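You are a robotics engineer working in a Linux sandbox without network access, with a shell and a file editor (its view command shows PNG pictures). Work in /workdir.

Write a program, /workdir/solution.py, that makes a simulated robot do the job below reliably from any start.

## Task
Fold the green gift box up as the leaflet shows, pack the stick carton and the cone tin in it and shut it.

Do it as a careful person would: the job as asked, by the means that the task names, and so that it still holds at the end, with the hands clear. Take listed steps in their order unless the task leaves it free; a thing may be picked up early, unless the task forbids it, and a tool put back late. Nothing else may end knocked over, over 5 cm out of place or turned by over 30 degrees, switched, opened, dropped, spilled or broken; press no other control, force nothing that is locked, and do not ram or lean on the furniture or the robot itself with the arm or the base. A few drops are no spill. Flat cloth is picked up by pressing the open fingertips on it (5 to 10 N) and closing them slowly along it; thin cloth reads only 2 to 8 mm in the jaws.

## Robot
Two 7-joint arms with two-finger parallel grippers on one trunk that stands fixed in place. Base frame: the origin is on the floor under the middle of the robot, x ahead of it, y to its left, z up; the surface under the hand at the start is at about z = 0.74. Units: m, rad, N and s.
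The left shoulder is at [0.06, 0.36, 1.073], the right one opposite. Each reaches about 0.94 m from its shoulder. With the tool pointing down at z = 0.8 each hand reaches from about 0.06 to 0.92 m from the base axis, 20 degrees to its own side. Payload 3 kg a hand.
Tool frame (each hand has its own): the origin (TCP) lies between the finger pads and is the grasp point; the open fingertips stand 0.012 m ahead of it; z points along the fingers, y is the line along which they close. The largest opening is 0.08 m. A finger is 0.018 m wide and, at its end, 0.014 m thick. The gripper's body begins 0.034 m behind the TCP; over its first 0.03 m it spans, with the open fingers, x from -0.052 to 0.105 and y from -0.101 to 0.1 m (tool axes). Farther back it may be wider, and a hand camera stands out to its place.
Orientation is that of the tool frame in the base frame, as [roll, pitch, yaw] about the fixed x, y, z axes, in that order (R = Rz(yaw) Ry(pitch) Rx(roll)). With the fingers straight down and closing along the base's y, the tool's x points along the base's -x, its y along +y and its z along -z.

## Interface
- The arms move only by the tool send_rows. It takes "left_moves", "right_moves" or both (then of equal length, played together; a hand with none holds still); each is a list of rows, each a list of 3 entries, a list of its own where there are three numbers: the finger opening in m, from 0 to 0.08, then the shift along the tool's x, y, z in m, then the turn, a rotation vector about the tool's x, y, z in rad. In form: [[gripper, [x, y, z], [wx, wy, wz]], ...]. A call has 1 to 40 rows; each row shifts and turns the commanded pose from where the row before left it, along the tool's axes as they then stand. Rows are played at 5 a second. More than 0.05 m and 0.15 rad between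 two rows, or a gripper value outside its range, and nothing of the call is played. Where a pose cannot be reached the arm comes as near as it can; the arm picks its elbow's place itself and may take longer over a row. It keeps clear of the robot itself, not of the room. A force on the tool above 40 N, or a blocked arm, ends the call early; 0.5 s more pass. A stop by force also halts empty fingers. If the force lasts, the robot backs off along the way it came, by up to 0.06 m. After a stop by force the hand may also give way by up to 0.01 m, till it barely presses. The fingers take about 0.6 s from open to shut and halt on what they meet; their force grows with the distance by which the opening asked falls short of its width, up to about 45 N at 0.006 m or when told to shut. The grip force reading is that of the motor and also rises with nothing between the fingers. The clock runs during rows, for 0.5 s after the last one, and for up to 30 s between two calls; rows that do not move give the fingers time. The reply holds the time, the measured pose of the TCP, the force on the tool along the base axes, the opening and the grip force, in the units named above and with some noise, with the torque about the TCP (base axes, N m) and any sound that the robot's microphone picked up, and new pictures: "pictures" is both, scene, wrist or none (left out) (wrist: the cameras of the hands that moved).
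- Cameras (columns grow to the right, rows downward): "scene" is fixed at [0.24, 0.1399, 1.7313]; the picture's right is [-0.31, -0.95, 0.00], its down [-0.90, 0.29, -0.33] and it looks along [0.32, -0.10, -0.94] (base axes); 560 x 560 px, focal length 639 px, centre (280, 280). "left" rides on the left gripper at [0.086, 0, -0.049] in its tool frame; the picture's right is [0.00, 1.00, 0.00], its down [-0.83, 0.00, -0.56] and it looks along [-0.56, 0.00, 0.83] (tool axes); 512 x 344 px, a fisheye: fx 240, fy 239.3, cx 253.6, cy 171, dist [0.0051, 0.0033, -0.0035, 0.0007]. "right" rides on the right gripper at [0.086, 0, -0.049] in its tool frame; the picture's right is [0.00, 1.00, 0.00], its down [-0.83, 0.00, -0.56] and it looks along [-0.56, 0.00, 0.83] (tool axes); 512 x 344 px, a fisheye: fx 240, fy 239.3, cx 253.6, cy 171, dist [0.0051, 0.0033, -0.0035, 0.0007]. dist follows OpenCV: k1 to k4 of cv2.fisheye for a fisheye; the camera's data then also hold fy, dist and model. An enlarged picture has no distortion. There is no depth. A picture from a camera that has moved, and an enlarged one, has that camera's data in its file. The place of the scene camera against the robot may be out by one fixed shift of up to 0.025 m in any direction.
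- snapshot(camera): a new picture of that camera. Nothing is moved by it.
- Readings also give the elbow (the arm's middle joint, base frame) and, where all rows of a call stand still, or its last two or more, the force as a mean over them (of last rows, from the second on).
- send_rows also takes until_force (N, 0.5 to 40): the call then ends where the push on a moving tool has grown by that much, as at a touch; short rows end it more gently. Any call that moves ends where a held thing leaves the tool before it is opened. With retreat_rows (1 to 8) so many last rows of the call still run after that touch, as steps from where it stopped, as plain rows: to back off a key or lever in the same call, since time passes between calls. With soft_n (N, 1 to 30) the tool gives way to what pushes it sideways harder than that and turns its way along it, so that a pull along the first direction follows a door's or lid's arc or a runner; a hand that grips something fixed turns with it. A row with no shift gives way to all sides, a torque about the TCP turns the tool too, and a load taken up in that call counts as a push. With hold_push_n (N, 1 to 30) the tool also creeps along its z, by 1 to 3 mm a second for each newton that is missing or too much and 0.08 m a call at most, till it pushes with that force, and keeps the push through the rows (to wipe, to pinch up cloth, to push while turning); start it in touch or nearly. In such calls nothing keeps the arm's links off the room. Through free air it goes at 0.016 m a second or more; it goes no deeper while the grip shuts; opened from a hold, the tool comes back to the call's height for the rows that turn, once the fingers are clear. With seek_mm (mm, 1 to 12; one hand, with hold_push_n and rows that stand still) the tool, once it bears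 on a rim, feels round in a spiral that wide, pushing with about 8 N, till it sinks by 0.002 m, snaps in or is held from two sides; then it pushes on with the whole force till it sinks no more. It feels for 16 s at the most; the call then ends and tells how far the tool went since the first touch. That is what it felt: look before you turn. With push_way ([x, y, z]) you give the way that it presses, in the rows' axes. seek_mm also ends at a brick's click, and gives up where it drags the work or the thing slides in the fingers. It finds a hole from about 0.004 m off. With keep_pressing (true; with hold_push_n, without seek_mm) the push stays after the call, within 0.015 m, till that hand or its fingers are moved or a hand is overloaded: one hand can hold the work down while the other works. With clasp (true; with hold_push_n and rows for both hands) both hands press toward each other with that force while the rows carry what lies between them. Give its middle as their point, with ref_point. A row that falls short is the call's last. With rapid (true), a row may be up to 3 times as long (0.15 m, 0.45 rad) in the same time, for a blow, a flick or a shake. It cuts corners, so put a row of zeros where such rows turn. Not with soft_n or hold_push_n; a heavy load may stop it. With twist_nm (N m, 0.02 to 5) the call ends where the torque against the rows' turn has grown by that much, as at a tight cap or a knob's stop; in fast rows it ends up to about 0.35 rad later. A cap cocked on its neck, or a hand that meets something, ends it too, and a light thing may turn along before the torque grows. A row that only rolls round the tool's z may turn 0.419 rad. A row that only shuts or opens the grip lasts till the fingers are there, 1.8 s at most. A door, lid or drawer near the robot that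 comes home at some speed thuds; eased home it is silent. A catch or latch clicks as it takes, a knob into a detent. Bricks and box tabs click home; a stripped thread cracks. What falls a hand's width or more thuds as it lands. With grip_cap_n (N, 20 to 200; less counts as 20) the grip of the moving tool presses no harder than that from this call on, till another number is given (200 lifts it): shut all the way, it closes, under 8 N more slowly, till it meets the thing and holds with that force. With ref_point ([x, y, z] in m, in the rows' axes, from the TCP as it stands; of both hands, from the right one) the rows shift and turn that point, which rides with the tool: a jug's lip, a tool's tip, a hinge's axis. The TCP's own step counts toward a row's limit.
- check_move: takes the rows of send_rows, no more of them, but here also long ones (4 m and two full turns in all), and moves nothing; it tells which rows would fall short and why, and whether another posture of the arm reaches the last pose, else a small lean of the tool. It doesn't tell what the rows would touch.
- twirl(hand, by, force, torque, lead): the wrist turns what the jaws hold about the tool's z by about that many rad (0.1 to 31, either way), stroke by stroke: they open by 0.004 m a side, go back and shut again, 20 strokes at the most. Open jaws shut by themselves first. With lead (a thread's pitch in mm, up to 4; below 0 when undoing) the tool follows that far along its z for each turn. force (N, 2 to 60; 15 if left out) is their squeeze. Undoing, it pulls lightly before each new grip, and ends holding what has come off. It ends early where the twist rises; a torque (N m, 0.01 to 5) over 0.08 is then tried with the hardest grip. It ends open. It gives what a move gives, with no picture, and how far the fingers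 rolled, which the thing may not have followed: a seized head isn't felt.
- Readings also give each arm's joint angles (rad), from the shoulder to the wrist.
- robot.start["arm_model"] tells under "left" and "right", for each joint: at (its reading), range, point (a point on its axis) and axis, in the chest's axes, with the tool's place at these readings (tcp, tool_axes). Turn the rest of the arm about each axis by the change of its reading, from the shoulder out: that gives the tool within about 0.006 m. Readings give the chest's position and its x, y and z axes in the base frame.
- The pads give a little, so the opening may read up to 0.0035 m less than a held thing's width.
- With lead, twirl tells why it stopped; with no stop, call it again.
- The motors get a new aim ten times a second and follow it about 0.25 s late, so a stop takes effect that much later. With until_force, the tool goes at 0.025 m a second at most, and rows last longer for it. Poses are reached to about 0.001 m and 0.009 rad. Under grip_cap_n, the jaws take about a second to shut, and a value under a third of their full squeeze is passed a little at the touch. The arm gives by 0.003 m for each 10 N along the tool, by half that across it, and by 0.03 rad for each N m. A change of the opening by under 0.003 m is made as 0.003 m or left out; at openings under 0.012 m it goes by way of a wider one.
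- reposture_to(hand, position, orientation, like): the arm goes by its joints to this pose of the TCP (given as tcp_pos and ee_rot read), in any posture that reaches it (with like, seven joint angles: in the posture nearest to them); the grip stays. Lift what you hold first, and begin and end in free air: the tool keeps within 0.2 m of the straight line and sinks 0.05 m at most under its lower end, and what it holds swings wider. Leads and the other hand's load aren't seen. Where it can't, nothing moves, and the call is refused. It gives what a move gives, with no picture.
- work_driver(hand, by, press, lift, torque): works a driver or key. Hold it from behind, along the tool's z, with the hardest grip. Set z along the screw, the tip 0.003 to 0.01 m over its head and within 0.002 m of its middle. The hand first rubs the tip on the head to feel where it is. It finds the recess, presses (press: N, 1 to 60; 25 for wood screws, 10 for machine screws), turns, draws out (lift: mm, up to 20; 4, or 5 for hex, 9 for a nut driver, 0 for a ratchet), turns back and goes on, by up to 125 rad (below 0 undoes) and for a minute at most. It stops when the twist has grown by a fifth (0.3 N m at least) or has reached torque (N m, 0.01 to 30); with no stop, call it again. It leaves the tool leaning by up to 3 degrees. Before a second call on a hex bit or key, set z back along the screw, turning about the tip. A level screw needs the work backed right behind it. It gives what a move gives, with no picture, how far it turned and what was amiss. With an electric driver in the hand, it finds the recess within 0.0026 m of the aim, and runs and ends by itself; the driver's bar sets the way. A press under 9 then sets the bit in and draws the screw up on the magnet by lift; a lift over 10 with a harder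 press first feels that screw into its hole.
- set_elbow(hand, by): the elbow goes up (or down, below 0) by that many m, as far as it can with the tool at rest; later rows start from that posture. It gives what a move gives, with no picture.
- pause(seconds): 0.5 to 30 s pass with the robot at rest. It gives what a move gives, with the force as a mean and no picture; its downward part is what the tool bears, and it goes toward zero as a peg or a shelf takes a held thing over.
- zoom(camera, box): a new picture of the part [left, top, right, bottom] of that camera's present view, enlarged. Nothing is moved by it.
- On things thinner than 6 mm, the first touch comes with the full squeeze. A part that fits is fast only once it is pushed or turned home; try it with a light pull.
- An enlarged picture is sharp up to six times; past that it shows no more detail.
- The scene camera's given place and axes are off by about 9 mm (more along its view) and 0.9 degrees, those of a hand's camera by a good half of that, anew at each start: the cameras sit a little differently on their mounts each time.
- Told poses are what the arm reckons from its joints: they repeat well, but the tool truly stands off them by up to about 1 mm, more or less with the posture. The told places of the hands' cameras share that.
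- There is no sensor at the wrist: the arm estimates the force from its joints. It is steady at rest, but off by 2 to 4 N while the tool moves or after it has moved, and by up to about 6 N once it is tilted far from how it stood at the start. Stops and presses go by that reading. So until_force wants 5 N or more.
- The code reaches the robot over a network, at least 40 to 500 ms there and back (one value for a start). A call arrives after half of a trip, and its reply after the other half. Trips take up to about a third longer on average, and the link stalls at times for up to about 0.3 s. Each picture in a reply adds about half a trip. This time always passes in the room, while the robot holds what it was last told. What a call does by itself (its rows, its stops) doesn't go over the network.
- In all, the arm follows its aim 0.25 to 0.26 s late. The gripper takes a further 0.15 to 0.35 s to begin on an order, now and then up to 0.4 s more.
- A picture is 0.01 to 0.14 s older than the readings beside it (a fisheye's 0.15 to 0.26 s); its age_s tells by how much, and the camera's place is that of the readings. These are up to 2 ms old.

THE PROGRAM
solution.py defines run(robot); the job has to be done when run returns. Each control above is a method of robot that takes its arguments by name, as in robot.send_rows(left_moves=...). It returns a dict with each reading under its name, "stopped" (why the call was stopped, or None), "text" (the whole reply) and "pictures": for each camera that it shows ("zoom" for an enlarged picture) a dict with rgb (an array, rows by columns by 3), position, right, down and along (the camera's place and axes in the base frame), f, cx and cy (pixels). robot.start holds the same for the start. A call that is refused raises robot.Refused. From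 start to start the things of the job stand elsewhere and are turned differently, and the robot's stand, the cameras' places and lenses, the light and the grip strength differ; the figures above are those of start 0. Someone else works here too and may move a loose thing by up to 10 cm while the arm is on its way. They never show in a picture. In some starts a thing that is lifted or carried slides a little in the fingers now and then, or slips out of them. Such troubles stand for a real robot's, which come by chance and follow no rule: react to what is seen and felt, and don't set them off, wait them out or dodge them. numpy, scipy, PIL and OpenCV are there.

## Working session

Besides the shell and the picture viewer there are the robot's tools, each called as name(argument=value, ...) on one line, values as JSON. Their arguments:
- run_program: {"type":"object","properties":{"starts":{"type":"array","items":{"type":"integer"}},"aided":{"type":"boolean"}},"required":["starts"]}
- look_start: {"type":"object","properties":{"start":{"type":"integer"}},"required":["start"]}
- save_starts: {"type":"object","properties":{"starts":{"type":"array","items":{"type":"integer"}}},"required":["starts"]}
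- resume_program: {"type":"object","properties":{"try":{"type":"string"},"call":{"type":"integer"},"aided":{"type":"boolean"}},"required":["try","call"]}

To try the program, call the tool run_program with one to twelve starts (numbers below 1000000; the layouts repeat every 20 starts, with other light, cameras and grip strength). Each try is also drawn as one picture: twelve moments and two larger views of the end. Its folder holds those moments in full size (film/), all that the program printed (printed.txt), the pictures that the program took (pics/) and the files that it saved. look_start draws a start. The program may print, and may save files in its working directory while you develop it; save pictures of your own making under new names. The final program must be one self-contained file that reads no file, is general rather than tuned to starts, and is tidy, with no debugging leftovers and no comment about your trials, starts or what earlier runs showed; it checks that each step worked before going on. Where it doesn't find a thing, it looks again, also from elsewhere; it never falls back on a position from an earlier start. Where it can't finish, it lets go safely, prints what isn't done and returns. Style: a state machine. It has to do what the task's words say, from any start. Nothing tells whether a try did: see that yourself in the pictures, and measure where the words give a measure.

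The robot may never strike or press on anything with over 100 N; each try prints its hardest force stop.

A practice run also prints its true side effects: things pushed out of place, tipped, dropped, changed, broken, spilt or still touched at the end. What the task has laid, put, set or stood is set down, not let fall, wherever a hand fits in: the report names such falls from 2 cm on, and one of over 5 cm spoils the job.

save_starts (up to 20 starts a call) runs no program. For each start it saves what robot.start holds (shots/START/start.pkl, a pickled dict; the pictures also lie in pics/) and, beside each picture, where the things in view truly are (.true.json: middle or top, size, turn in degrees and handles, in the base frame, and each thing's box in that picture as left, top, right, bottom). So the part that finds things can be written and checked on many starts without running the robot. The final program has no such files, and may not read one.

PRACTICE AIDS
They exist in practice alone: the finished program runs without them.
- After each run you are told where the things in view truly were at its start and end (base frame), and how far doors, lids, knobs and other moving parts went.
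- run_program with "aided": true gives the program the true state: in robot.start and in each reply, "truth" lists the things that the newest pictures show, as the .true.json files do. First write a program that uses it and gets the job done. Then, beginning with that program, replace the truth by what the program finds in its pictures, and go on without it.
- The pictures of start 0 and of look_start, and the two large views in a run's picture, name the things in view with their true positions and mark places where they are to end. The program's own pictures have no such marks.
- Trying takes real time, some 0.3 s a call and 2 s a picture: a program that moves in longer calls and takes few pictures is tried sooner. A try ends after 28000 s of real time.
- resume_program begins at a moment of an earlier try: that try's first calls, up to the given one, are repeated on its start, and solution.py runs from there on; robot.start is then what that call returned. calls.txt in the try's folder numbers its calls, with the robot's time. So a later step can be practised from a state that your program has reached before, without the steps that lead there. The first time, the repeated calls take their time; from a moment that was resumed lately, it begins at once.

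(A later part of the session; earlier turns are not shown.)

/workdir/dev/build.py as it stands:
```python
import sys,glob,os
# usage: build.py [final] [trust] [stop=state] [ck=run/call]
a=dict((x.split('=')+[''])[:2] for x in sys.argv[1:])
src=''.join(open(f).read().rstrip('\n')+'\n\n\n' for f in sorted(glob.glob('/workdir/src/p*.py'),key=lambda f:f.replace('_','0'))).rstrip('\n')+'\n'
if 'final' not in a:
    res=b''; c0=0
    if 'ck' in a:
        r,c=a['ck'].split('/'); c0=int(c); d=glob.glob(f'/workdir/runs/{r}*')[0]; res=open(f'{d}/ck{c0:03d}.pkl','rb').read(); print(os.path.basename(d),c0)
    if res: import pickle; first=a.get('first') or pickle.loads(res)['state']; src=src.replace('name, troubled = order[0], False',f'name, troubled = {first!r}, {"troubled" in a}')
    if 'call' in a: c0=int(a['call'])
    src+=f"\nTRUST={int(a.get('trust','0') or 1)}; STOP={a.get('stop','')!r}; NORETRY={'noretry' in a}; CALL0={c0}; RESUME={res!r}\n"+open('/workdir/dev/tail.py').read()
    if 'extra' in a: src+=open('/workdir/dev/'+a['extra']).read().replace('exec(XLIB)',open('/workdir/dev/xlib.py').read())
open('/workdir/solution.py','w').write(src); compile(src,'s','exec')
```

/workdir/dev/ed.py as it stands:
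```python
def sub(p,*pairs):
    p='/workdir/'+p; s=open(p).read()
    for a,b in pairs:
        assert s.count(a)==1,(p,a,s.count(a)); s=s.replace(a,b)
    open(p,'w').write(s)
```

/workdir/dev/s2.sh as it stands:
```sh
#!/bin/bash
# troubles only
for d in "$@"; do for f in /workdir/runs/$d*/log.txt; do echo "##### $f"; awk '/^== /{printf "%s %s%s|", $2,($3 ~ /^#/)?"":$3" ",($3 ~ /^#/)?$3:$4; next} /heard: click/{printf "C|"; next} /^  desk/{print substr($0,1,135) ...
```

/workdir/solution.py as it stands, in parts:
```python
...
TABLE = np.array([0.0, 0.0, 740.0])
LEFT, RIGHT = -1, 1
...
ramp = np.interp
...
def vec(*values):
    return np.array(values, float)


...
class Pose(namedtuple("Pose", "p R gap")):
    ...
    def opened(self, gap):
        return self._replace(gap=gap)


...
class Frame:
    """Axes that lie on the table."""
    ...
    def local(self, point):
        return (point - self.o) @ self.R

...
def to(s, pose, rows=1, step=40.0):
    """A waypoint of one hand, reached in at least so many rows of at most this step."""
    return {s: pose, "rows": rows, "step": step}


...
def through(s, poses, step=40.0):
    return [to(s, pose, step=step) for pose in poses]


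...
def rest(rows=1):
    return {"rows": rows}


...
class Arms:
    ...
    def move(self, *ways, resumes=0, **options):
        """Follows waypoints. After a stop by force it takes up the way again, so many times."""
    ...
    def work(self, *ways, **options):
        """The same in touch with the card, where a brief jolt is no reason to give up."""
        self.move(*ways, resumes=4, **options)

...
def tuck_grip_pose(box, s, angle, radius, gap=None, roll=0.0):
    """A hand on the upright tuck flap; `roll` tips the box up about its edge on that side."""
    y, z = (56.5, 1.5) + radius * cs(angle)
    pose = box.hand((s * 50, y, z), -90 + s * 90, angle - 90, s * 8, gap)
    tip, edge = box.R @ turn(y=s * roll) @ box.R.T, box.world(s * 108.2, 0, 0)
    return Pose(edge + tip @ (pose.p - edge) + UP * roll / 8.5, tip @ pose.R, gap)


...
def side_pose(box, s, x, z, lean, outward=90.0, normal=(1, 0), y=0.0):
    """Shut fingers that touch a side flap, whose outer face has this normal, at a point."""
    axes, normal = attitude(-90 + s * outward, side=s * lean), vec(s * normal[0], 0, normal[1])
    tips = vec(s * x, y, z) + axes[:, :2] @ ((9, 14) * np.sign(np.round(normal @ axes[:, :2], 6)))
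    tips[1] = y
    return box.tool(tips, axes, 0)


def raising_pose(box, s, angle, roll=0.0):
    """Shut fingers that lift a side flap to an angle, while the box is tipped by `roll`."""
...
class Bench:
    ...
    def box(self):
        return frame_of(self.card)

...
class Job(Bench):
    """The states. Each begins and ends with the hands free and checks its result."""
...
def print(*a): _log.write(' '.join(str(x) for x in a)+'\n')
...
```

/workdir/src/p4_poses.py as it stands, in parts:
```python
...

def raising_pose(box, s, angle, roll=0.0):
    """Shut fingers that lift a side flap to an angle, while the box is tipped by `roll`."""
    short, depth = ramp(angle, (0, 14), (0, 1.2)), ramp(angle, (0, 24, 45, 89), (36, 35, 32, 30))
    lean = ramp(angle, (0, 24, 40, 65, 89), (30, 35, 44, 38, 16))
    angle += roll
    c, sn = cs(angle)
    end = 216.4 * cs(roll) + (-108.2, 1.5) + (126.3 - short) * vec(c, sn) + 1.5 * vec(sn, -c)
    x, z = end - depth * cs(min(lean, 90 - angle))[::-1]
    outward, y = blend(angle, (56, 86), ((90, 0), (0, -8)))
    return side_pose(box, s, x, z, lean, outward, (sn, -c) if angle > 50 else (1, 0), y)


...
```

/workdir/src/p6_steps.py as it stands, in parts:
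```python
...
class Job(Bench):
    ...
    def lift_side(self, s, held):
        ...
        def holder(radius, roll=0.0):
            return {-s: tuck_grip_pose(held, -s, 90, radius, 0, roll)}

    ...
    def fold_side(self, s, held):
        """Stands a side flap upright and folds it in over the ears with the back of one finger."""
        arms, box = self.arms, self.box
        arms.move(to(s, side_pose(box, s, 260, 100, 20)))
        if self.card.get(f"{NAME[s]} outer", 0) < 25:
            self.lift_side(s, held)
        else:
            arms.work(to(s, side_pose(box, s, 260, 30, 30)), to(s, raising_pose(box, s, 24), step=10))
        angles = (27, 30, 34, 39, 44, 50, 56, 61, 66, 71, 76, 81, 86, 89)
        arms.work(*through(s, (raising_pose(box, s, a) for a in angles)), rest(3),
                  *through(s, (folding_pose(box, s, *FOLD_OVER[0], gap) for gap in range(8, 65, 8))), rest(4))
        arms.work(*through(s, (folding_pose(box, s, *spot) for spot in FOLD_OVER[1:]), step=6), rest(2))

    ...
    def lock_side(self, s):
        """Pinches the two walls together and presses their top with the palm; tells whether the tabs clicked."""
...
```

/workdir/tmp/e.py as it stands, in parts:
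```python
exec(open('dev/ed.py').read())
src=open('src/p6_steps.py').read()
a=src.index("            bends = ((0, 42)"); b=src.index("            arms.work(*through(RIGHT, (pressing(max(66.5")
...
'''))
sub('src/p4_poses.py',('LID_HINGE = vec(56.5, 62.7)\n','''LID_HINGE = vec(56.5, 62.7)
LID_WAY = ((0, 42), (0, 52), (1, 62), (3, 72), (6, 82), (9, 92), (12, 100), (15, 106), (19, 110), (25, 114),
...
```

run_program(starts=[127,129,46,102,128,136], aided=true)

```text
start 127: the program ran to its end; ended at 409 s after 182 calls; force stops 0; side effects: none; picture: runs/122_start127/film.png
truly, at the start (base frame, m): green gift box middle [0.546, -0.105, 0.741], turned -77.0 degrees; stick carton middle [0.551, 0.315, 0.749], turned 63.0 degrees; green gift box inside top [0.55, -0.104, 0.743], turned -77.0 degrees; cone tin middle [0.495, -0.349, 0.749], turned 19.0 degrees; green gift box right inner wall middle [0.591, -0.306, 0.741], turned to 0.0 degrees (shut 90.0, open 0.0); green gift box right wall top middle [0.583, -0.274, 0.741], turned to 0.0 degrees (shut 90.0, open 0.0); green gift box right front ear middle [0.49, -0.251, 0.741], turned to -0.0 degrees (shut 90.0, open 0.0); green gift box right outer wall middle [0.576, -0.241, 0.741], turned to 0.0 degrees (shut 90.0, open 0.0); green gift box left inner wall middle [0.501, 0.096, 0.741], turned to 0.0 degrees (shut 90.0, open 0.0); green gift box left wall top middle [0.508, 0.064, 0.741], turned to 0.0 degrees (shut 90.0, open 0.0); green gift box left back ear middle [0.601, 0.04, 0.741], turned to 0.0 degrees (shut 90.0, open 0.0); green gift box left outer wall middle [0.516, 0.03, 0.741], turned to -0.0 degrees (shut 90.0, open 0.0); green gift box right back ear middle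 [0.658, -0.213, 0.741], turned to 0.0 degrees (shut 90.0, open 0.0); green gift box left lid wing middle [0.689, 0.049, 0.741], turned to 0.0 degrees (shut 90.0, open 0.0); green gift box front wall middle [0.461, -0.124, 0.741], turned to 0.0 degrees (shut 90.0, open 0.0); green gift box left front ear middle [0.434, 0.003, 0.741], turned to -0.0 degrees (shut 90.0, open 0.0)
truly, at the end (base frame, m): green gift box middle [0.484, 0.061, 0.741], turned -89.0 degrees; stick carton middle [0.624, 0.351, 0.749], turned 90.0 degrees; green gift box inside top [0.488, 0.061, 0.743], turned -89.0 degrees; cone tin middle [0.473, -0.378, 0.749], turned 19.0 degrees; green gift box right lid wing middle [0.542, -0.058, 0.858], turned to 0.1 degrees (shut 90.0, open 0.0); green gift box left lid wing middle [0.539, 0.181, 0.858], turned to -0.9 degrees (shut 90.0, open 0.0); green gift box left wall top middle [0.483, 0.166, 0.803], turned to 88.7 degrees (shut 90.0, open 0.0); green gift box right wall top middle [0.486, -0.044, 0.803], turned to 88.0 degrees (shut 90.0, open 0.0); green gift box left outer wall middle [0.483, 0.169, 0.772], turned to 89.5 degrees (shut 90.0, open 0.0); green gift box right outer wall middle [0.486, -0.048, 0.772], turned to 89.5 degrees (shut 90.0, open 0.0); green gift box right inner wall middle [0.486, -0.041, 0.773], turned to 91.3 degrees (shut 90.0, open 0.0); green gift box left inner wall middle [0.483, 0.162, 0.773], turned to 90.6 degrees (shut 90.0, open 0.0); green gift box tuck flap middle [0.539, 0.062, 0.939], turned to -0.7 degrees (shut 90.0, open 0.0); green gift box lid middle [0.54, 0.062, 0.857], turned to 1.0 degrees (shut 90.0, open 0.0); green gift box front wall middle [0.427, 0.06, 0.772], turned to 89.3 degrees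 (shut 90.0, open 0.0); green gift box back wall middle [0.541, 0.062, 0.772], turned to 89.8 degrees (shut 90.0, open 0.0)
truly, parts that move: green gift box right inner wall turns from 90 (shut) to 0 (open) degrees: 0 at the start, 0 to 109.4 on the way, 91.3 at the end; green gift box right wall top turns from 90 (shut) to 0 (open) degrees: 0 at the start, -0.1 to 99.1 on the way, 88 at the end; green gift box right front ear turns from 90 (shut) to 0 (open) degrees: -0 at the start, -47.5 to 90 on the way, 89.5 at the end; green gift box right outer wall turns from 90 (shut) to 0 (open) degrees: 0 at the start, 0 to 90.4 on the way, 89.5 at the end; green gift box left inner wall turns from 90 (shut) to 0 (open) degrees: 0 at the start, 0 to 109.8 on the way, 90.6 at the end; green gift box left wall top turns from 90 (shut) to 0 (open) degrees: 0 at the start, -0.5 to 98.9 on the way, 88.7 at the end; green gift box left back ear turns from 90 (shut) to 0 (open) degrees: 0 at the start, -19.8 to 90 on the way, 89.5 at the end; green gift box left outer wall turns from 90 (shut) to 0 (open) degrees: -0 at the start, -0 to 90.4 on the way, 89.5 at the end

start 129: the program ran to its end; ended at 449 s after 201 calls; force stops 0; side effects: none; picture: runs/122_start129/film.png
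truly, at the start (base frame, m): green gift box middle [0.423, -0.116, 0.741], turned -109.0 degrees; stick carton middle [0.471, 0.23, 0.749], turned 50.0 degrees; green gift box inside top [0.427, -0.118, 0.743], turned -109.0 degrees; cone tin middle [0.399, -0.418, 0.749], turned 125.0 degrees; green gift box left wall top middle [0.479, 0.047, 0.741], turned to 0.0 degrees (shut 90.0, open 0.0); green gift box left inner wall middle [0.49, 0.079, 0.741], turned to 0.0 degrees (shut 90.0, open 0.0); green gift box left outer wall middle [0.468, 0.015, 0.741], turned to -0.0 degrees (shut 90.0, open 0.0); green gift box left back ear middle [0.546, -0.021, 0.741], turned to 0.0 degrees (shut 90.0, open 0.0); green gift box left front ear middle [0.384, 0.034, 0.741], turned to -0.0 degrees (shut 90.0, open 0.0); green gift box right lid wing middle [0.548, -0.286, 0.741], turned to 0.0 degrees (shut 90.0, open 0.0); green gift box left lid wing middle [0.626, -0.059, 0.741], turned to 0.0 degrees (shut 90.0, open 0.0); green gift box right back ear middle [0.462, -0.267, 0.741], turned to 0.0 degrees (shut 90.0, open 0.0); green gift box back wall middle [0.506, -0.145, 0.741], turned to -0.0 degrees (shut 90.0, open 0.0); green gift box front wall middle [0.341, -0.088, 0.741], turned to 0.0 degrees (shut 90.0, open 0.0); green gift box right inner wall middle [0.356, -0.312, 0.741], turned to 0.0 degrees (shut 90.0, open 0.0); green gift box right wall top middle [0.367, -0.28, 0.741], turned to 0.0 degrees (shut 90.0, open 0.0)
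truly, at the end (base frame, m): green gift box middle [0.483, 0.059, 0.741], turned -90.0 degrees; stick carton middle [0.616, 0.35, 0.749], turned -90.0 degrees; green gift box inside top [0.487, 0.059, 0.743], turned -90.0 degrees; cone tin middle [0.399, -0.418, 0.749], turned 125.0 degrees; green gift box left lid wing middle [0.539, 0.179, 0.858], turned to 0.0 degrees (shut 90.0, open 0.0); green gift box right lid wing middle [0.538, -0.06, 0.858], turned to 0.1 degrees (shut 90.0, open 0.0); green gift box left wall top middle [0.483, 0.165, 0.803], turned to 87.8 degrees (shut 90.0, open 0.0); green gift box right wall top middle [0.483, -0.046, 0.803], turned to 88.7 degrees (shut 90.0, open 0.0); green gift box left outer wall middle [0.483, 0.168, 0.772], turned to 89.5 degrees (shut 90.0, open 0.0); green gift box right outer wall middle [0.483, -0.049, 0.772], turned to 89.5 degrees (shut 90.0, open 0.0); green gift box left inner wall middle [0.483, 0.161, 0.773], turned to 91.5 degrees (shut 90.0, open 0.0); green gift box right inner wall middle [0.483, -0.042, 0.773], turned to 90.6 degrees (shut 90.0, open 0.0); green gift box tuck flap middle [0.537, 0.059, 0.939], turned to -0.8 degrees (shut 90.0, open 0.0); green gift box lid middle [0.539, 0.059, 0.857], turned to 1.2 degrees (shut 90.0, open 0.0); green gift box front wall middle [0.426, 0.06, 0.772], turned to 89.3 degrees (shut 90.0, open 0.0); green gift box back wall middle [0.54, 0.059, 0.772], turned to 89.9 degrees (shut 90.0, open 0.0)
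truly, parts that move: green gift box left wall top turns from 90 (shut) to 0 (open) degrees: 0 at the start, -0.6 to 99.2 on the way, 87.8 at the end; green gift box left inner wall turns from 90 (shut) to 0 (open) degrees: 0 at the start, 0 to 112 on the way, 91.5 at the end; green gift box left outer wall turns from 90 (shut) to 0 (open) degrees: -0 at the start, -0 to 90.4 on the way, 89.5 at the end; green gift box left back ear turns from 90 (shut) to 0 (open) degrees: 0 at the start, -18.9 to 90 on the way, 89.5 at the end; green gift box left front ear turns from 90 (shut) to 0 (open) degrees: -0 at the start, -62.4 to 90 on the way, 89.5 at the end; green gift box right lid wing turns from 90 (shut) to 0 (open) degrees: 0 at the start, 0 to 0.1 on the way, 0.1 at the end; green gift box left lid wing turns from 90 (shut) to 0 (open) degrees: 0 at the start, 0 to 0.1 on the way, 0 at the end; green gift box right back ear turns from 90 (shut) to 0 (open) degrees: 0 at the start, -18.9 to 90 on the way, 89.5 at the end

start 46: the program ran to its end; ended at 433 s after 195 calls; force stops 0; side effects: none; picture: runs/122_start46/film.png
truly, at the start (base frame, m): green gift box middle [0.43, 0.113, 0.741], turned -69.0 degrees; stick carton middle [0.503, 0.465, 0.749], turned 117.0 degrees; green gift box inside top [0.434, 0.114, 0.743], turned -69.0 degrees; cone tin middle [0.462, -0.271, 0.749], turned -82.0 degrees; green gift box left lid wing middle [0.548, 0.287, 0.741], turned to 0.0 degrees (shut 90.0, open 0.0); green gift box left back ear middle [0.463, 0.265, 0.741], turned to 0.0 degrees (shut 90.0, open 0.0); green gift box right inner wall middle [0.506, -0.079, 0.741], turned to 0.0 degrees (shut 90.0, open 0.0);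 green gift box left inner wall middle [0.355, 0.305, 0.741], turned to 0.0 degrees (shut 90.0, open 0.0); green gift box left wall top middle [0.367, 0.274, 0.741], turned to 0.0 degrees (shut 90.0, open 0.0); green gift box right wall top middle [0.494, -0.048, 0.741], turned to 0.0 degrees (shut 90.0, open 0.0); green gift box right back ear middle [0.558, 0.023, 0.741], turned to 0.0 degrees (shut 90.0, open 0.0); green gift box left outer wall middle [0.38, 0.242, 0.741], turned to -0.0 degrees (shut 90.0, open 0.0); green gift box right outer wall middle [0.481, -0.017, 0.741], turned to -0.0 degrees (shut 90.0, open 0.0); green gift box right lid wing middle [0.635, 0.065, 0.741], turned to 0.0 degrees (shut 90.0, open 0.0); green gift box lid middle [0.591, 0.176, 0.741], turned to -0.0 degrees (shut 90.0, open 0.0); leaflet middle [0.83, 0.076, 0.873], turned -91.0 degrees
truly, at the end (base frame, m): green gift box middle [0.481, 0.061, 0.741], turned -90.0 degrees; stick carton middle [0.502, 0.465, 0.749], turned -180.0 degrees; green gift box inside top [0.485, 0.061, 0.743], turned -90.0 degrees; cone tin middle [0.462, -0.35, 0.749], turned -82.0 degrees; green gift box right lid wing middle [0.536, -0.058, 0.858], turned to 0.1 degrees (shut 90.0, open 0.0); green gift box left lid wing middle [0.537, 0.181, 0.858], turned to 0.0 degrees (shut 90.0, open 0.0); green gift box right wall top middle [0.48, -0.044, 0.803], turned to 88.4 degrees (shut 90.0, open 0.0); green gift box left wall top middle [0.481, 0.166, 0.803], turned to 88.3 degrees (shut 90.0, open 0.0); green gift box right outer wall middle [0.48, -0.047, 0.772], turned to 89.5 degrees (shut 90.0, open 0.0); green gift box left outer wall middle [0.481, 0.17, 0.772], turned to 89.5 degrees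 (shut 90.0, open 0.0); green gift box right front ear middle [0.448, -0.044, 0.771], turned to 89.5 degrees (shut 90.0, open 0.0); green gift box right inner wall middle [0.48, -0.04, 0.773], turned to 91.0 degrees (shut 90.0, open 0.0); green gift box left inner wall middle [0.481, 0.163, 0.773], turned to 91.0 degrees (shut 90.0, open 0.0); green gift box tuck flap middle [0.536, 0.061, 0.939], turned to -0.7 degrees (shut 90.0, open 0.0); green gift box lid middle [0.536, 0.061, 0.857], turned to 0.8 degrees (shut 90.0, open 0.0); green gift box front wall middle [0.424, 0.061, 0.772], turned to 89.3 degrees (shut 90.0, open 0.0)
truly, parts that move: green gift box left lid wing turns from 90 (shut) to 0 (open) degrees: 0 at the start, 0 to 0.1 on the way, 0 at the end; green gift box left back ear turns from 90 (shut) to 0 (open) degrees: 0 at the start, -18.4 to 90 on the way, 89.5 at the end; green gift box right inner wall turns from 90 (shut) to 0 (open) degrees: 0 at the start, 0 to 109.1 on the way, 91 at the end; green gift box left inner wall turns from 90 (shut) to 0 (open) degrees: 0 at the start, 0 to 110.5 on the way, 91 at the end; green gift box left wall top turns from 90 (shut) to 0 (open) degrees: 0 at the start, -0.5 to 98.9 on the way, 88.3 at the end; green gift box right wall top turns from 90 (shut) to 0 (open) degrees: 0 at the start, 0 to 99.1 on the way, 88.4 at the end; green gift box right back ear turns from 90 (shut) to 0 (open) degrees: 0 at the start, -18.4 to 90.1 on the way, 89.5 at the end; green gift box left outer wall turns from 90 (shut) to 0 (open) degrees: -0 at the start, -0 to 90.4 on the way, 89.5 at the end

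start 102: the program ran to its end; ended at 470 s after 192 calls; force stops 1, the hardest at 40 N; side effects: none; picture: runs/122_start102/film.png
truly, at the start (base frame, m): green gift box middle [0.5, 0.033, 0.741], turned 140.0 degrees; stick carton middle [0.448, 0.418, 0.749], turned -41.0 degrees; green gift box inside top [0.497, 0.03, 0.743], turned 140.0 degrees; cone tin middle [0.503, -0.359, 0.749], turned 111.0 degrees; green gift box left inner wall middle [0.658, -0.099, 0.741], turned to 0.0 degrees (shut 90.0, open 0.0); green gift box left wall top middle [0.632, -0.078, 0.741], turned to 0.0 degrees (shut 90.0, open 0.0); green gift box left back ear middle [0.544, -0.116, 0.741], turned to 0.0 degrees (shut 90.0, open 0.0); green gift box left outer wall middle [0.606, -0.056, 0.741], turned to -0.0 degrees (shut 90.0, open 0.0); green gift box right front ear middle [0.455, 0.183, 0.741], turned to -0.0 degrees (shut 90.0, open 0.0); green gift box left lid wing middle [0.48, -0.176, 0.741], turned to 0.0 degrees (shut 90.0, open 0.0); green gift box front wall middle [0.556, 0.1, 0.741], turned to 0.0 degrees (shut 90.0, open 0.0); green gift box left front ear middle [0.655, 0.016, 0.741], turned to -0.0 degrees (shut 90.0, open 0.0); leaflet middle [0.832, 0.093, 0.873], turned -90.0 degrees; green gift box right outer wall middle [0.393, 0.123, 0.741], turned to -0.0 degrees (shut 90.0, open 0.0); green gift box right wall top middle [0.367, 0.145, 0.741], turned to 0.0 degrees (shut 90.0, open 0.0); green gift box back wall middle [0.444, -0.033, 0.741], turned to -0.0 degrees (shut 90.0, open 0.0)
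truly, at the end (base frame, m): green gift box middle [0.476, 0.06, 0.741], turned -90.0 degrees; stick carton middle [0.448, 0.471, 0.749], turned 0.0 degrees; green gift box inside top [0.48, 0.06, 0.743], turned -90.0 degrees; cone tin middle [0.503, -0.359, 0.749], turned 111.0 degrees; green gift box left lid wing middle [0.532, 0.18, 0.858], turned to 0.0 degrees (shut 90.0, open 0.0); green gift box right lid wing middle [0.534, -0.059, 0.858], turned to 0.1 degrees (shut 90.0, open 0.0); green gift box left wall top middle [0.476, 0.166, 0.803], turned to 88.6 degrees (shut 90.0, open 0.0); green gift box right wall top middle [0.477, -0.045, 0.803], turned to 88.7 degrees (shut 90.0, open 0.0); green gift box left outer wall middle [0.476, 0.169, 0.772], turned to 89.5 degrees (shut 90.0, open 0.0); green gift box right outer wall middle [0.477, -0.048, 0.772], turned to 89.5 degrees (shut 90.0, open 0.0); green gift box left inner wall middle [0.476, 0.162, 0.773], turned to 90.7 degrees (shut 90.0, open 0.0); green gift box right front ear middle [0.445, -0.045, 0.771], turned to 89.5 degrees (shut 90.0, open 0.0); green gift box right inner wall middle [0.477, -0.041, 0.773], turned to 90.7 degrees (shut 90.0, open 0.0); green gift box tuck flap middle [0.533, 0.061, 0.939], turned to -0.1 degrees (shut 90.0, open 0.0); green gift box lid middle [0.533, 0.061, 0.857], turned to 0.5 degrees (shut 90.0, open 0.0); green gift box front wall middle [0.419, 0.06, 0.772], turned to 89.3 degrees (shut 90.0, open 0.0)
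truly, parts that move: green gift box left inner wall turns from 90 (shut) to 0 (open) degrees: 0 at the start, 0 to 109.1 on the way, 90.7 at the end; green gift box left wall top turns from 90 (shut) to 0 (open) degrees: 0 at the start, -0.6 to 99 on the way, 88.6 at the end; green gift box left back ear turns from 90 (shut) to 0 (open) degrees: 0 at the start, -19.1 to 90 on the way, 89.5 at the end; green gift box left outer wall turns from 90 (shut) to 0 (open) degrees: -0 at the start, -0 to 90.4 on the way, 89.5 at the end; green gift box right front ear turns from 90 (shut) to 0 (open) degrees: -0 at the start, -53.1 to 90 on the way, 89.5 at the end; green gift box left lid wing turns from 90 (shut) to 0 (open) degrees: 0 at the start, 0 to 0.1 on the way, 0 at the end; green gift box front wall turns from 90 (shut) to 0 (open) degrees: 0 at the start, 0 to 153.2 on the way, 89.3 at the end; green gift box left front ear turns from 90 (shut) to 0 (open) degrees: -0 at the start, -53.1 to 90 on the way, 89.5 at the end

start 128: the program ran to its end; ended at 444 s after 192 calls; force stops 0; side effects: none; picture: runs/122_start128/film.png
truly, at the start (base frame, m): green gift box middle [0.482, 0.05, 0.741], turned -115.0 degrees; stick carton middle [0.523, 0.372, 0.749], turned 153.0 degrees; green gift box inside top [0.485, 0.049, 0.743], turned -115.0 degrees; cone tin middle [0.552, -0.26, 0.749], turned 114.0 degrees; green gift box right lid wing middle [0.59, -0.13, 0.741], turned to 0.0 degrees (shut 90.0, open 0.0); green gift box right back ear middle [0.506, -0.104, 0.741], turned to 0.0 degrees (shut 90.0, open 0.0); green gift box lid middle [0.639, -0.021, 0.741], turned to -0.0 degrees (shut 90.0, open 0.0); green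 gift box tuck flap middle [0.713, -0.055, 0.741], turned to -0.0 degrees (shut 90.0, open 0.0); green gift box back wall middle [0.561, 0.014, 0.741], turned to -0.0 degrees (shut 90.0, open 0.0); green gift box left inner wall middle [0.567, 0.238, 0.741], turned to 0.0 degrees (shut 90.0, open 0.0); green gift box right outer wall middle [0.424, -0.076, 0.741], turned to 0.0 degrees (shut 90.0, open 0.0); green gift box right wall top middle [0.41, -0.107, 0.741], turned to 0.0 degrees (shut 90.0, open 0.0); green gift box left wall top middle [0.554, 0.207, 0.741], turned to 0.0 degrees (shut 90.0, open 0.0); green gift box right inner wall middle [0.396, -0.137, 0.741], turned to 0.0 degrees (shut 90.0, open 0.0); green gift box left lid wing middle [0.689, 0.087, 0.741], turned to 0.0 degrees (shut 90.0, open 0.0); green gift box left front ear middle [0.458, 0.204, 0.741], turned to -0.0 degrees (shut 90.0, open 0.0)
truly, at the end (base frame, m): green gift box middle [0.478, 0.06, 0.741], turned -89.0 degrees; stick carton middle [0.524, 0.465, 0.749], turned 180.0 degrees; green gift box inside top [0.482, 0.06, 0.743], turned -89.0 degrees; cone tin middle [0.591, -0.292, 0.749], turned 114.0 degrees; green gift box left lid wing middle [0.532, 0.18, 0.858], turned to 0.1 degrees (shut 90.0, open 0.0); green gift box right lid wing middle [0.537, -0.059, 0.858], turned to 0.1 degrees (shut 90.0, open 0.0); green gift box left wall top middle [0.476, 0.165, 0.803], turned to 89.2 degrees (shut 90.0, open 0.0); green gift box right wall top middle [0.48, -0.045, 0.803], turned to 89.1 degrees (shut 90.0, open 0.0); green gift box left outer wall middle [0.476, 0.168, 0.772], turned to 89.5 degrees (shut 90.0, open 0.0); green gift box right outer wall middle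 [0.48, -0.049, 0.772], turned to 89.5 degrees (shut 90.0, open 0.0); green gift box left front ear middle [0.444, 0.164, 0.771], turned to 89.5 degrees (shut 90.0, open 0.0); green gift box left inner wall middle [0.476, 0.161, 0.773], turned to 90.1 degrees (shut 90.0, open 0.0); green gift box right front ear middle [0.448, -0.046, 0.771], turned to 89.5 degrees (shut 90.0, open 0.0); green gift box right inner wall middle [0.48, -0.042, 0.773], turned to 90.3 degrees (shut 90.0, open 0.0); green gift box tuck flap middle [0.535, 0.061, 0.939], turned to -0.5 degrees (shut 90.0, open 0.0); green gift box lid middle [0.535, 0.061, 0.857], turned to 0.6 degrees (shut 90.0, open 0.0)
truly, parts that move: green gift box right lid wing turns from 90 (shut) to 0 (open) degrees: 0 at the start, 0 to 0.1 on the way, 0.1 at the end; green gift box right back ear turns from 90 (shut) to 0 (open) degrees: 0 at the start, -19.4 to 90 on the way, 89.5 at the end; green gift box lid turns from 90 (shut) to 0 (open) degrees: -0 at the start, -0.8 to 2.4 on the way, 0.6 at the end; green gift box tuck flap turns from 90 (shut) to 0 (open) degrees: -0 at the start, -0.5 to 0.8 on the way, -0.5 at the end; green gift box back wall turns from 90 (shut) to 0 (open) degrees: -0 at the start, -0 to 144.5 on the way, 89.6 at the end; green gift box left inner wall turns from 90 (shut) to 0 (open) degrees: 0 at the start, 0 to 107.6 on the way, 90.1 at the end; green gift box right outer wall turns from 90 (shut) to 0 (open) degrees: 0 at the start, 0 to 90.4 on the way, 89.5 at the end; green gift box right wall top turns from 90 (shut) to 0 (open) degrees: 0 at the start, 0 to 99.1 on the way, 89.1 at the end

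start 136: the program ran to its end; ended at 476 s after 202 calls; force stops 4, the hardest at 40 N; side effects: none; picture: runs/122_start136/film.png
truly, at the start (base frame, m): green gift box middle [0.51, -0.069, 0.741], turned 120.0 degrees; stick carton middle [0.38, 0.267, 0.749], turned 148.0 degrees; green gift box inside top [0.506, -0.071, 0.743], turned 120.0 degrees; cone tin middle [0.474, -0.43, 0.749], turned 76.0 degrees; green gift box left inner wall middle [0.613, -0.247, 0.741], turned to 0.0 degrees (shut 90.0, open 0.0); green gift box left wall top middle [0.597, -0.219, 0.741], turned to 0.0 degrees (shut 90.0, open 0.0); green gift box left back ear middle [0.501, -0.225, 0.741], turned to 0.0 degrees (shut 90.0, open 0.0); green gift box left outer wall middle [0.58, -0.189, 0.741], turned to -0.0 degrees (shut 90.0, open 0.0); green gift box right front ear middle [0.519, 0.086, 0.741], turned to -0.0 degrees (shut 90.0, open 0.0); green gift box left lid wing middle [0.42, -0.259, 0.741], turned to 0.0 degrees (shut 90.0, open 0.0); green gift box left front ear middle [0.649, -0.139, 0.741], turned to -0.0 degrees (shut 90.0, open 0.0); green gift box front wall middle [0.585, -0.026, 0.741], turned to 0.0 degrees (shut 90.0, open 0.0); green gift box right outer wall middle [0.44, 0.051, 0.741], turned to -0.0 degrees (shut 90.0, open 0.0); green gift box right wall top middle [0.423, 0.08, 0.741], turned to 0.0 degrees (shut 90.0, open 0.0); green gift box right inner wall middle [0.406, 0.109, 0.741], turned to 0.0 degrees (shut 90.0, open 0.0); leaflet middle [0.812, -0.119, 0.873], turned -89.0 degrees
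truly, at the end (base frame, m): green gift box middle [0.478, 0.057, 0.741], turned -89.0 degrees; stick carton middle [0.379, 0.401, 0.749], turned 90.0 degrees; green gift box inside top [0.482, 0.057, 0.743], turned -89.0 degrees; cone tin middle [0.474, -0.43, 0.749], turned 76.0 degrees; green gift box right lid wing middle [0.536, -0.061, 0.858], turned to 0.1 degrees (shut 90.0, open 0.0); green gift box left lid wing middle [0.533, 0.178, 0.858], turned to 0.0 degrees (shut 90.0, open 0.0); green gift box right wall top middle [0.479, -0.048, 0.803], turned to 89.1 degrees (shut 90.0, open 0.0); green gift box left wall top middle [0.476, 0.163, 0.803], turned to 88.7 degrees (shut 90.0, open 0.0); green gift box right outer wall middle [0.479, -0.051, 0.772], turned to 89.5 degrees (shut 90.0, open 0.0); green gift box left outer wall middle [0.476, 0.166, 0.772], turned to 89.5 degrees (shut 90.0, open 0.0); green gift box right front ear middle [0.447, -0.048, 0.771], turned to 89.5 degrees (shut 90.0, open 0.0); green gift box right inner wall middle [0.479, -0.044, 0.773], turned to 90.3 degrees (shut 90.0, open 0.0); green gift box left front ear middle [0.445, 0.162, 0.771], turned to 89.5 degrees (shut 90.0, open 0.0); green gift box left inner wall middle [0.476, 0.159, 0.773], turned to 90.6 degrees (shut 90.0, open 0.0); green gift box tuck flap middle [0.535, 0.058, 0.939], turned to 0.1 degrees (shut 90.0, open 0.0); green gift box lid middle [0.535, 0.058, 0.857], turned to 0.4 degrees (shut 90.0, open 0.0)
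truly, parts that move: green gift box left inner wall turns from 90 (shut) to 0 (open) degrees: 0 at the start, 0 to 110 on the way, 90.6 at the end; green gift box left wall top turns from 90 (shut) to 0 (open) degrees: 0 at the start, -0.6 to 98.8 on the way, 88.7 at the end; green gift box left back ear turns from 90 (shut) to 0 (open) degrees: 0 at the start, -21.6 to 90 on the way, 89.5 at the end; green gift box left outer wall turns from 90 (shut) to 0 (open) degrees: -0 at the start, -0 to 90.4 on the way, 89.5 at the end; green gift box right front ear turns from 90 (shut) to 0 (open) degrees: -0 at the start, -53.9 to 89.8 on the way, 89.5 at the end; green gift box left lid wing turns from 90 (shut) to 0 (open) degrees: 0 at the start, 0 to 0.2 on the way, 0 at the end; green gift box left front ear turns from 90 (shut) to 0 (open) degrees: -0 at the start, -53.9 to 90 on the way, 89.5 at the end; green gift box front wall turns from 90 (shut) to 0 (open) degrees: 0 at the start, 0 to 153.5 on the way, 89.3 at the end
```

```bash
cd /workdir; bash dev/s2.sh 122 | grep -v "^survey" | cut -c1-260
```

```text
##### /workdir/runs/122_start102/log.txt
align #34|crease #46|front wall #63|
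  NOTE #73 146s stopped in row 5 (left hand):  at 40 N l[ 0.5  0.5  0.4  2.6 -0.9  0.2  1.7] r[ 0.2  0.7  0.5  2.1 -0.1  0.8 -2.4]
back wall #84|right ears #104|left ears #125|left side #143|
  lifted left {'left outer': 10.1, 'left top': 14.3, 'left inner': 13.7, 'left back ear': 81.8, 'left front ear': 85.0, 'back': 88.0, 'front': nan, 'lid': 1.0}
C|right side #168|
  lifted right {'right outer': 15.0, 'right top': 9.8, 'right inner': 8.9, 'right back ear': 78.2, 'right front ear': 84.0, 'back': 89.2, 'front': nan, 'lid': 0.8}
C|
END
##### /workdir/runs/122_start127/log.txt
crease #42|front wall #59|back wall #79|right ears #98|left ears #118|left side #136|
  lifted left {'left outer': 15.3, 'left top': 10.1, 'left inner': 9.3, 'left back ear': 81.5, 'left front ear': 82.1, 'back': 89.0, 'front': nan, 'lid': 0.8}
C|right side #159|
  lifted right {'right outer': 14.9, 'right top': 10.0, 'right inner': 9.1, 'right back ear': 76.1, 'right front ear': 82.0, 'back': 89.2, 'front': nan, 'lid': 0.9}
C|
END
##### /workdir/runs/122_start128/log.txt
align #42|crease #51|front wall #68|back wall #88|right ears #108|left ears #128|left side #146|
  lifted left {'left outer': 13.1, 'left top': 11.2, 'left inner': 10.4, 'left back ear': 80.6, 'left front ear': 82.0, 'back': 88.3, 'front': nan, 'lid': 0.8}
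C|right side #169|
  lifted right {'right outer': 15.4, 'right top': 9.8, 'right inner': 8.9, 'right back ear': 77.0, 'right front ear': 81.2, 'back': 89.2, 'front': nan, 'lid': 1.0}
C|
END
##### /workdir/runs/122_start129/log.txt
  at align:1363 > clear_room:1351 > park:1262 > pick:1224
  #20 true {'x': 423.1, 'y': -116.4, 'yaw': -108.9} {'stick carton': [565.0, 206.0, 9.0], 'cone tin': [399.0, -418.0, 9.0]}
align: the fingers missed the stick carton
align #29|crease #54|front wall #71|back wall #91|right ears #111|left ears #131|left side #149|
  lifted left {'left outer': 11.0, 'left top': 13.3, 'left inner': 12.7, 'left back ear': 83.5, 'left front ear': 83.1, 'back': 88.4, 'front': nan, 'lid': 1.1}
C|right side #178|
  lifted right {'right outer': 12.5, 'right top': 11.9, 'right inner': 11.2, 'right back ear': 78.7, 'right front ear': 83.0, 'back': 89.3, 'front': nan, 'lid': 1.1}
C|
END
##### /workdir/runs/122_start136/log.txt
  NOTE #28 54s stopped in row 3 (left hand):  at 40 N l[ 1.   0.4 -0.   2.6  0.   0.2 -1.7] r[ 0.2  0.4 -0.   2.6  0.1  0.1 -0.4]
  NOTE #29 57s stopped in row 8 (left hand):  at 40 N l[ 1.   0.4 -0.   2.5  0.   0.2 -1.7] r[ 0.3  0.4 -0.   2.6  0.1  0.1 -0.4]
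align #36|
  NOTE #41 86s stopped in row 7 (right hand):  at 40 N l[ 0.4  0.9  0.2  1.6 -0.2  0.6 -0.7] r[ 0.7  0.4  0.1  2.7 -0.5  0.1 -0.4]
align #48|crease #58|front wall #75|
  NOTE #83 164s stopped in row 7 (left hand):  at 40 N l[ 0.9  0.4  0.1  2.6 -0.4  0.1  1.4] r[ 0.2  0.7  0.5  2.1 -0.   0.8 -2.4]
back wall #96|right ears #116|left ears #137|left side #155|
  lifted left {'left outer': 11.1, 'left top': 13.2, 'left inner': 12.5, 'left back ear': 80.6, 'left front ear': 82.3, 'back': 88.2, 'front': 87.9, 'lid': 0.9}
C|right side #178|
  lifted right {'right outer': 16.5, 'right top': 9.6, 'right inner': 8.7, 'right back ear': 78.4, 'right front ear': 82.3, 'back': 89.1, 'front': nan, 'lid': 0.9}
C|
END
##### /workdir/runs/122_start46/log.txt
crease #44|front wall #61|back wall #81|right ears #100|left ears #121|left side #139|
  lifted left {'left outer': 11.6, 'left top': 12.9, 'left inner': 12.2, 'left back ear': 81.5, 'left front ear': 83.8, 'back': 88.7, 'front': nan, 'lid': 0.8}
C|right side #169|
  lifted right {'right outer': 15.4, 'right top': 10.2, 'right inner': 9.3, 'right back ear': 78.9, 'right front ear': 84.3, 'back': 89.2, 'front': nan, 'lid': 0.9}
C|
END
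```

```bash
cd /workdir; cat > dev/probe_lift.py <<'E'
def probe(robot, arms, box, tag):
    T={}
    for c in ('right','scene'):
        x=robot.snapshot(camera=c)
        for t in x.get('truth') or []: T[t['name'].replace('green gift box ','')]=t
    print(tag,np.round(box.local(1000*vec(*T['green gift box']['centre'])-TABLE)) if 'green gift box' in T else '',{k:T[k].get('now') for k in ('right outer wall','right wall top','right inner wall','right back ear','right front ear','back wall','front wall','lid','left inner wall') if k in T})
def run(robot):
    job=Job(robot); arms=job.arms; job.card=dict(x=478,y=61-OUT,yaw=-88.9); box=job.box; held=Frame(480.6,60.5,-88.9); s=RIGHT
    arms.aim={LEFT:tuck_grip_pose(held,LEFT,90,199.5,0),RIGHT:arms.aim[RIGHT].opened(0)}
    def holder(radius, roll=0.0, angle=90-LEAN):
        return {-s: tuck_grip_pose(held, -s, angle, radius, 0, roll)}
    arms.work(holder(199.5)|rest(3)); probe(robot,arms,box,'leaned')
    arms.work(to(s, side_pose(box, s, 250, 30, 30)) | holder(203, 8.5),
                       to(s, side_pose(box, s, 230, 18, 30), 2), to(s, raising_pose(box, s, 0, 8.5), 3), rest(3),
                       *(to(s, raising_pose(box, s, 24 * t, 8.5 * (1 - t))) | holder(203, 8.5 * (1 - t))
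                         for t in np.linspace(0.1, 1, 10)), holder(199.5) | rest(2), rest())
    probe(robot,arms,box,'lifted')
    for g in ((27,30,34,39),(44,50,56),(61,66,71,76,81,86,89)):
        arms.work(*through(s,(raising_pose(box,s,a) for a in g))); probe(robot,arms,box,str(g[-1]))
    arms.work(holder(199.5,0,90)|rest(3)); probe(robot,arms,box,'upright')
E
python3 dev/build.py final && cat dev/probe_lift.py >> solution.py && echo "OUT=0; LEAN=6" >> solution.py && python3 -m py_compile solution.py && echo ok
```

```text
ok
```

resume_program(try="runs/116_start127", call=163, aided=true)

```text
start 127: the program ran to its end; ended at 376 s after 18 calls; force stops 0; side effects: gift mailer flap is still touched; gift mailer right inner is still touched; picture: runs/123_start127/film.png
truly, at the start (base frame, m): green gift box middle [0.546, -0.105, 0.741], turned -77.0 degrees; stick carton middle [0.551, 0.315, 0.749], turned 63.0 degrees; green gift box inside top [0.55, -0.104, 0.743], turned -77.0 degrees; cone tin middle [0.495, -0.349, 0.749], turned 19.0 degrees; green gift box right inner wall middle [0.591, -0.306, 0.741], turned to 0.0 degrees (shut 90.0, open 0.0); green gift box right wall top middle [0.583, -0.274, 0.741], turned to 0.0 degrees (shut 90.0, open 0.0); green gift box right front ear middle [0.49, -0.251, 0.741], turned to -0.0 degrees (shut 90.0, open 0.0); green gift box right outer wall middle [0.576, -0.241, 0.741], turned to 0.0 degrees (shut 90.0, open 0.0); green gift box left inner wall middle [0.501, 0.096, 0.741], turned to 0.0 degrees (shut 90.0, open 0.0); green gift box left wall top middle [0.508, 0.064, 0.741], turned to 0.0 degrees (shut 90.0, open 0.0); green gift box left back ear middle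 [0.601, 0.04, 0.741], turned to 0.0 degrees (shut 90.0, open 0.0); green gift box left outer wall middle [0.516, 0.03, 0.741], turned to -0.0 degrees (shut 90.0, open 0.0); green gift box right back ear middle [0.658, -0.213, 0.741], turned to 0.0 degrees (shut 90.0, open 0.0); green gift box left lid wing middle [0.689, 0.049, 0.741], turned to 0.0 degrees (shut 90.0, open 0.0); green gift box front wall middle [0.461, -0.124, 0.741], turned to 0.0 degrees (shut 90.0, open 0.0); green gift box left front ear middle [0.434, 0.003, 0.741], turned to -0.0 degrees (shut 90.0, open 0.0)
truly, at the end (base frame, m): green gift box middle [0.479, 0.062, 0.742], turned -89.0 degrees; stick carton middle [0.628, 0.351, 0.749], turned 90.0 degrees; green gift box inside top [0.483, 0.062, 0.744], turned -89.0 degrees; green gift box right inner wall middle [0.481, -0.049, 0.839], turned to 3.3 degrees (shut 90.0, open 0.0); green gift box right wall top middle [0.481, -0.053, 0.806], turned to 11.0 degrees (shut 90.0, open 0.0); green gift box tuck flap middle [0.538, 0.062, 0.939], turned to 0.3 degrees (shut 90.0, open 0.0); green gift box right lid wing middle [0.539, -0.057, 0.858], turned to 0.1 degrees (shut 90.0, open 0.0); green gift box right outer wall middle [0.48, -0.05, 0.773], turned to 83.3 degrees (shut 90.0, open 0.0); green gift box right front ear middle [0.448, -0.044, 0.773], turned to 88.8 degrees (shut 90.0, open 0.0); green gift box right back ear middle [0.512, -0.043, 0.771], turned to 88.9 degrees (shut 90.0, open 0.0); green gift box lid middle [0.537, 0.062, 0.857], turned to 1.8 degrees (shut 90.0, open 0.0); green gift box left lid wing middle [0.536, 0.182, 0.858], turned to 0.0 degrees (shut 90.0, open 0.0); green gift box front wall middle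 [0.421, 0.061, 0.773], turned to 88.1 degrees (shut 90.0, open 0.0); green gift box back wall middle [0.536, 0.062, 0.772], turned to 88.7 degrees (shut 90.0, open 0.0); green gift box left wall top middle [0.478, 0.167, 0.803], turned to 89.8 degrees (shut 90.0, open 0.0); green gift box left back ear middle [0.51, 0.167, 0.771], turned to 89.5 degrees (shut 90.0, open 0.0)
truly, parts that move: green gift box right inner wall turns from 90 (shut) to 0 (open) degrees: 0 at the start, 0 to 10.8 on the way, 3.3 at the end; green gift box right wall top turns from 90 (shut) to 0 (open) degrees: 0 at the start, 0 to 15.5 on the way, 11 at the end; green gift box right front ear turns from 90 (shut) to 0 (open) degrees: -0 at the start, -0 to 88.8 on the way, 88.8 at the end; green gift box right outer wall turns from 90 (shut) to 0 (open) degrees: 0 at the start, 0 to 83.5 on the way, 83.3 at the end; green gift box left inner wall turns from 90 (shut) to 0 (open) degrees: 0 at the start, 0 to 89.5 on the way, 89.5 at the end; green gift box left wall top turns from 90 (shut) to 0 (open) degrees: 0 at the start, 0 to 89.9 on the way, 89.8 at the end; green gift box left back ear turns from 90 (shut) to 0 (open) degrees: 0 at the start, 0 to 89.5 on the way, 89.5 at the end; green gift box left outer wall turns from 90 (shut) to 0 (open) degrees: -0 at the start, -0 to 89.5 on the way, 89.5 at the end
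leaned [0. 2. 7.] {'right outer wall': 0.4, 'right wall top': 0.8, 'right inner wall': 0.5, 'right back ear': 69.1, 'right front ear': 82.9, 'back wall': 88.8, 'lid': 0.3, 'left inner wall': 89.5}
lifted [-3.  5.  5.] {'right outer wall': 12.1, 'right wall top': 11.6, 'right inner wall': 10.8, 'right back ear': 69.2, 'right front ear': 82.9, 'back wall': 88.4, 'front wall': 88.1, 'lid': -0.2}
39 [-1.  4.  4.] {'right outer wall': 26.5, 'right wall top': 14.8, 'right inner wall': 10.3, 'right back ear': 71.7, 'right front ear': 82.9, 'back wall': 84.1, 'front wall': 88.1, 'lid': 3.4}
56 [-1.  1.  5.] {'right outer wall': 48.0, 'right wall top': 15.5, 'right inner wall': 6.5, 'right back ear': 83.0, 'right front ear': 84.7, 'back wall': 86.3, 'front wall': 88.1, 'lid': 0.4}
89 [-1.  1.  7.] {'right outer wall': 83.5, 'right wall top': 11.7, 'right inner wall': 3.8, 'right back ear': 88.9, 'right front ear': 88.8, 'back wall': 88.5, 'front wall': 88.1, 'lid': 0.9}
upright [-1.  1.  2.] {'right outer wall': 83.3, 'right wall top': 11.0, 'right inner wall': 3.3, 'right back ear': 88.9, 'right front ear': 88.8, 'back wall': 88.7, 'front wall': 88.1, 'lid': 1.8}
```

```bash
cd /workdir; python3 - <<'E'
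exec(open('dev/ed.py').read())
sub('src/p4_poses.py',('''def raising_pose(box, s, angle, roll=0.0):
    """Shut fingers that lift a side flap to an angle, while the box is tipped by `roll`."""
    short, depth''','''def rocked(angle):
    """How far the box leans back, so that it can give way while a side flap wedges the ears in."""
    return ramp(angle, (56, 81), (6, 0))


def raising_pose(box, s, angle, roll=0.0):
    """Shut fingers that lift a side flap to an angle, while the box is tipped by `roll`."""
    rise = 0.7 * rocked(angle)
    short, depth'''),('return side_pose(box, s, x, z, lean, outward, (sn','return side_pose(box, s, x, z + rise, lean, outward, (sn'))
sub('src/p6_steps.py',('return {-s: tuck_grip_pose(held, -s, 90, radius, 0, roll)}','return {-s: tuck_grip_pose(held, -s, 90 - rocked(0), radius, 0, roll)}'),
('''        arms.move(to(s, side_pose(box, s, 260, 100, 20)))
''','''
        def holder(angle):
            return {-s: tuck_grip_pose(held, -s, 90 - rocked(angle), 199.5, 0)}

        arms.work(to(s, side_pose(box, s, 260, 100, 20)) | holder(0))
'''),
('''        arms.work(*through(s, (raising_pose(box, s, a) for a in angles)), rest(3),
''','''        arms.work(*(to(s, raising_pose(box, s, a)) | holder(a) for a in angles), rest(3),
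'''))
E
cat > dev/probe_lift.py <<'E'
def probe(robot, arms, box, tag):
    T={}
    for c in ('right','scene'):
        x=robot.snapshot(camera=c)
        for t in x.get('truth') or []: T[t['name'].replace('green gift box ','')]=t
    print(tag,np.round(box.local(1000*vec(*T['green gift box']['centre'])-TABLE)) if 'green gift box' in T else '',{k:T[k].get('now') for k in ('right outer wall','right wall top','right inner wall','right back ear','right front ear','back wall','front wall','lid','left inner wall') if k in T})
def run(robot):
    job=Job(robot); arms=job.arms; job.card=dict(x=478,y=61-OUT,yaw=-88.9); box=job.box; held=Frame(480.6,60.5,-88.9); s=RIGHT
    arms.aim={LEFT:tuck_grip_pose(held,LEFT,90,199.5,0),RIGHT:arms.aim[RIGHT].opened(0)}
    w=arms.work
    def work(*a,**k):
        if len(a)>20:
            for i,j in ((0,4),(4,7),(7,15)): w(*a[i:j]); probe(robot,arms,box,f'raise {j}')
            w(*a[15:])
        else: w(*a,**k); probe(robot,arms,box,len(a))
    arms.work=work
    job.fold_side(s,held); arms.work=w; print(job.lock_side(s))
E
python3 dev/build.py final && cat dev/probe_lift.py >> solution.py && echo "OUT=0" >> solution.py && python3 -m py_compile solution.py && echo ok
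```

```text
ok
```

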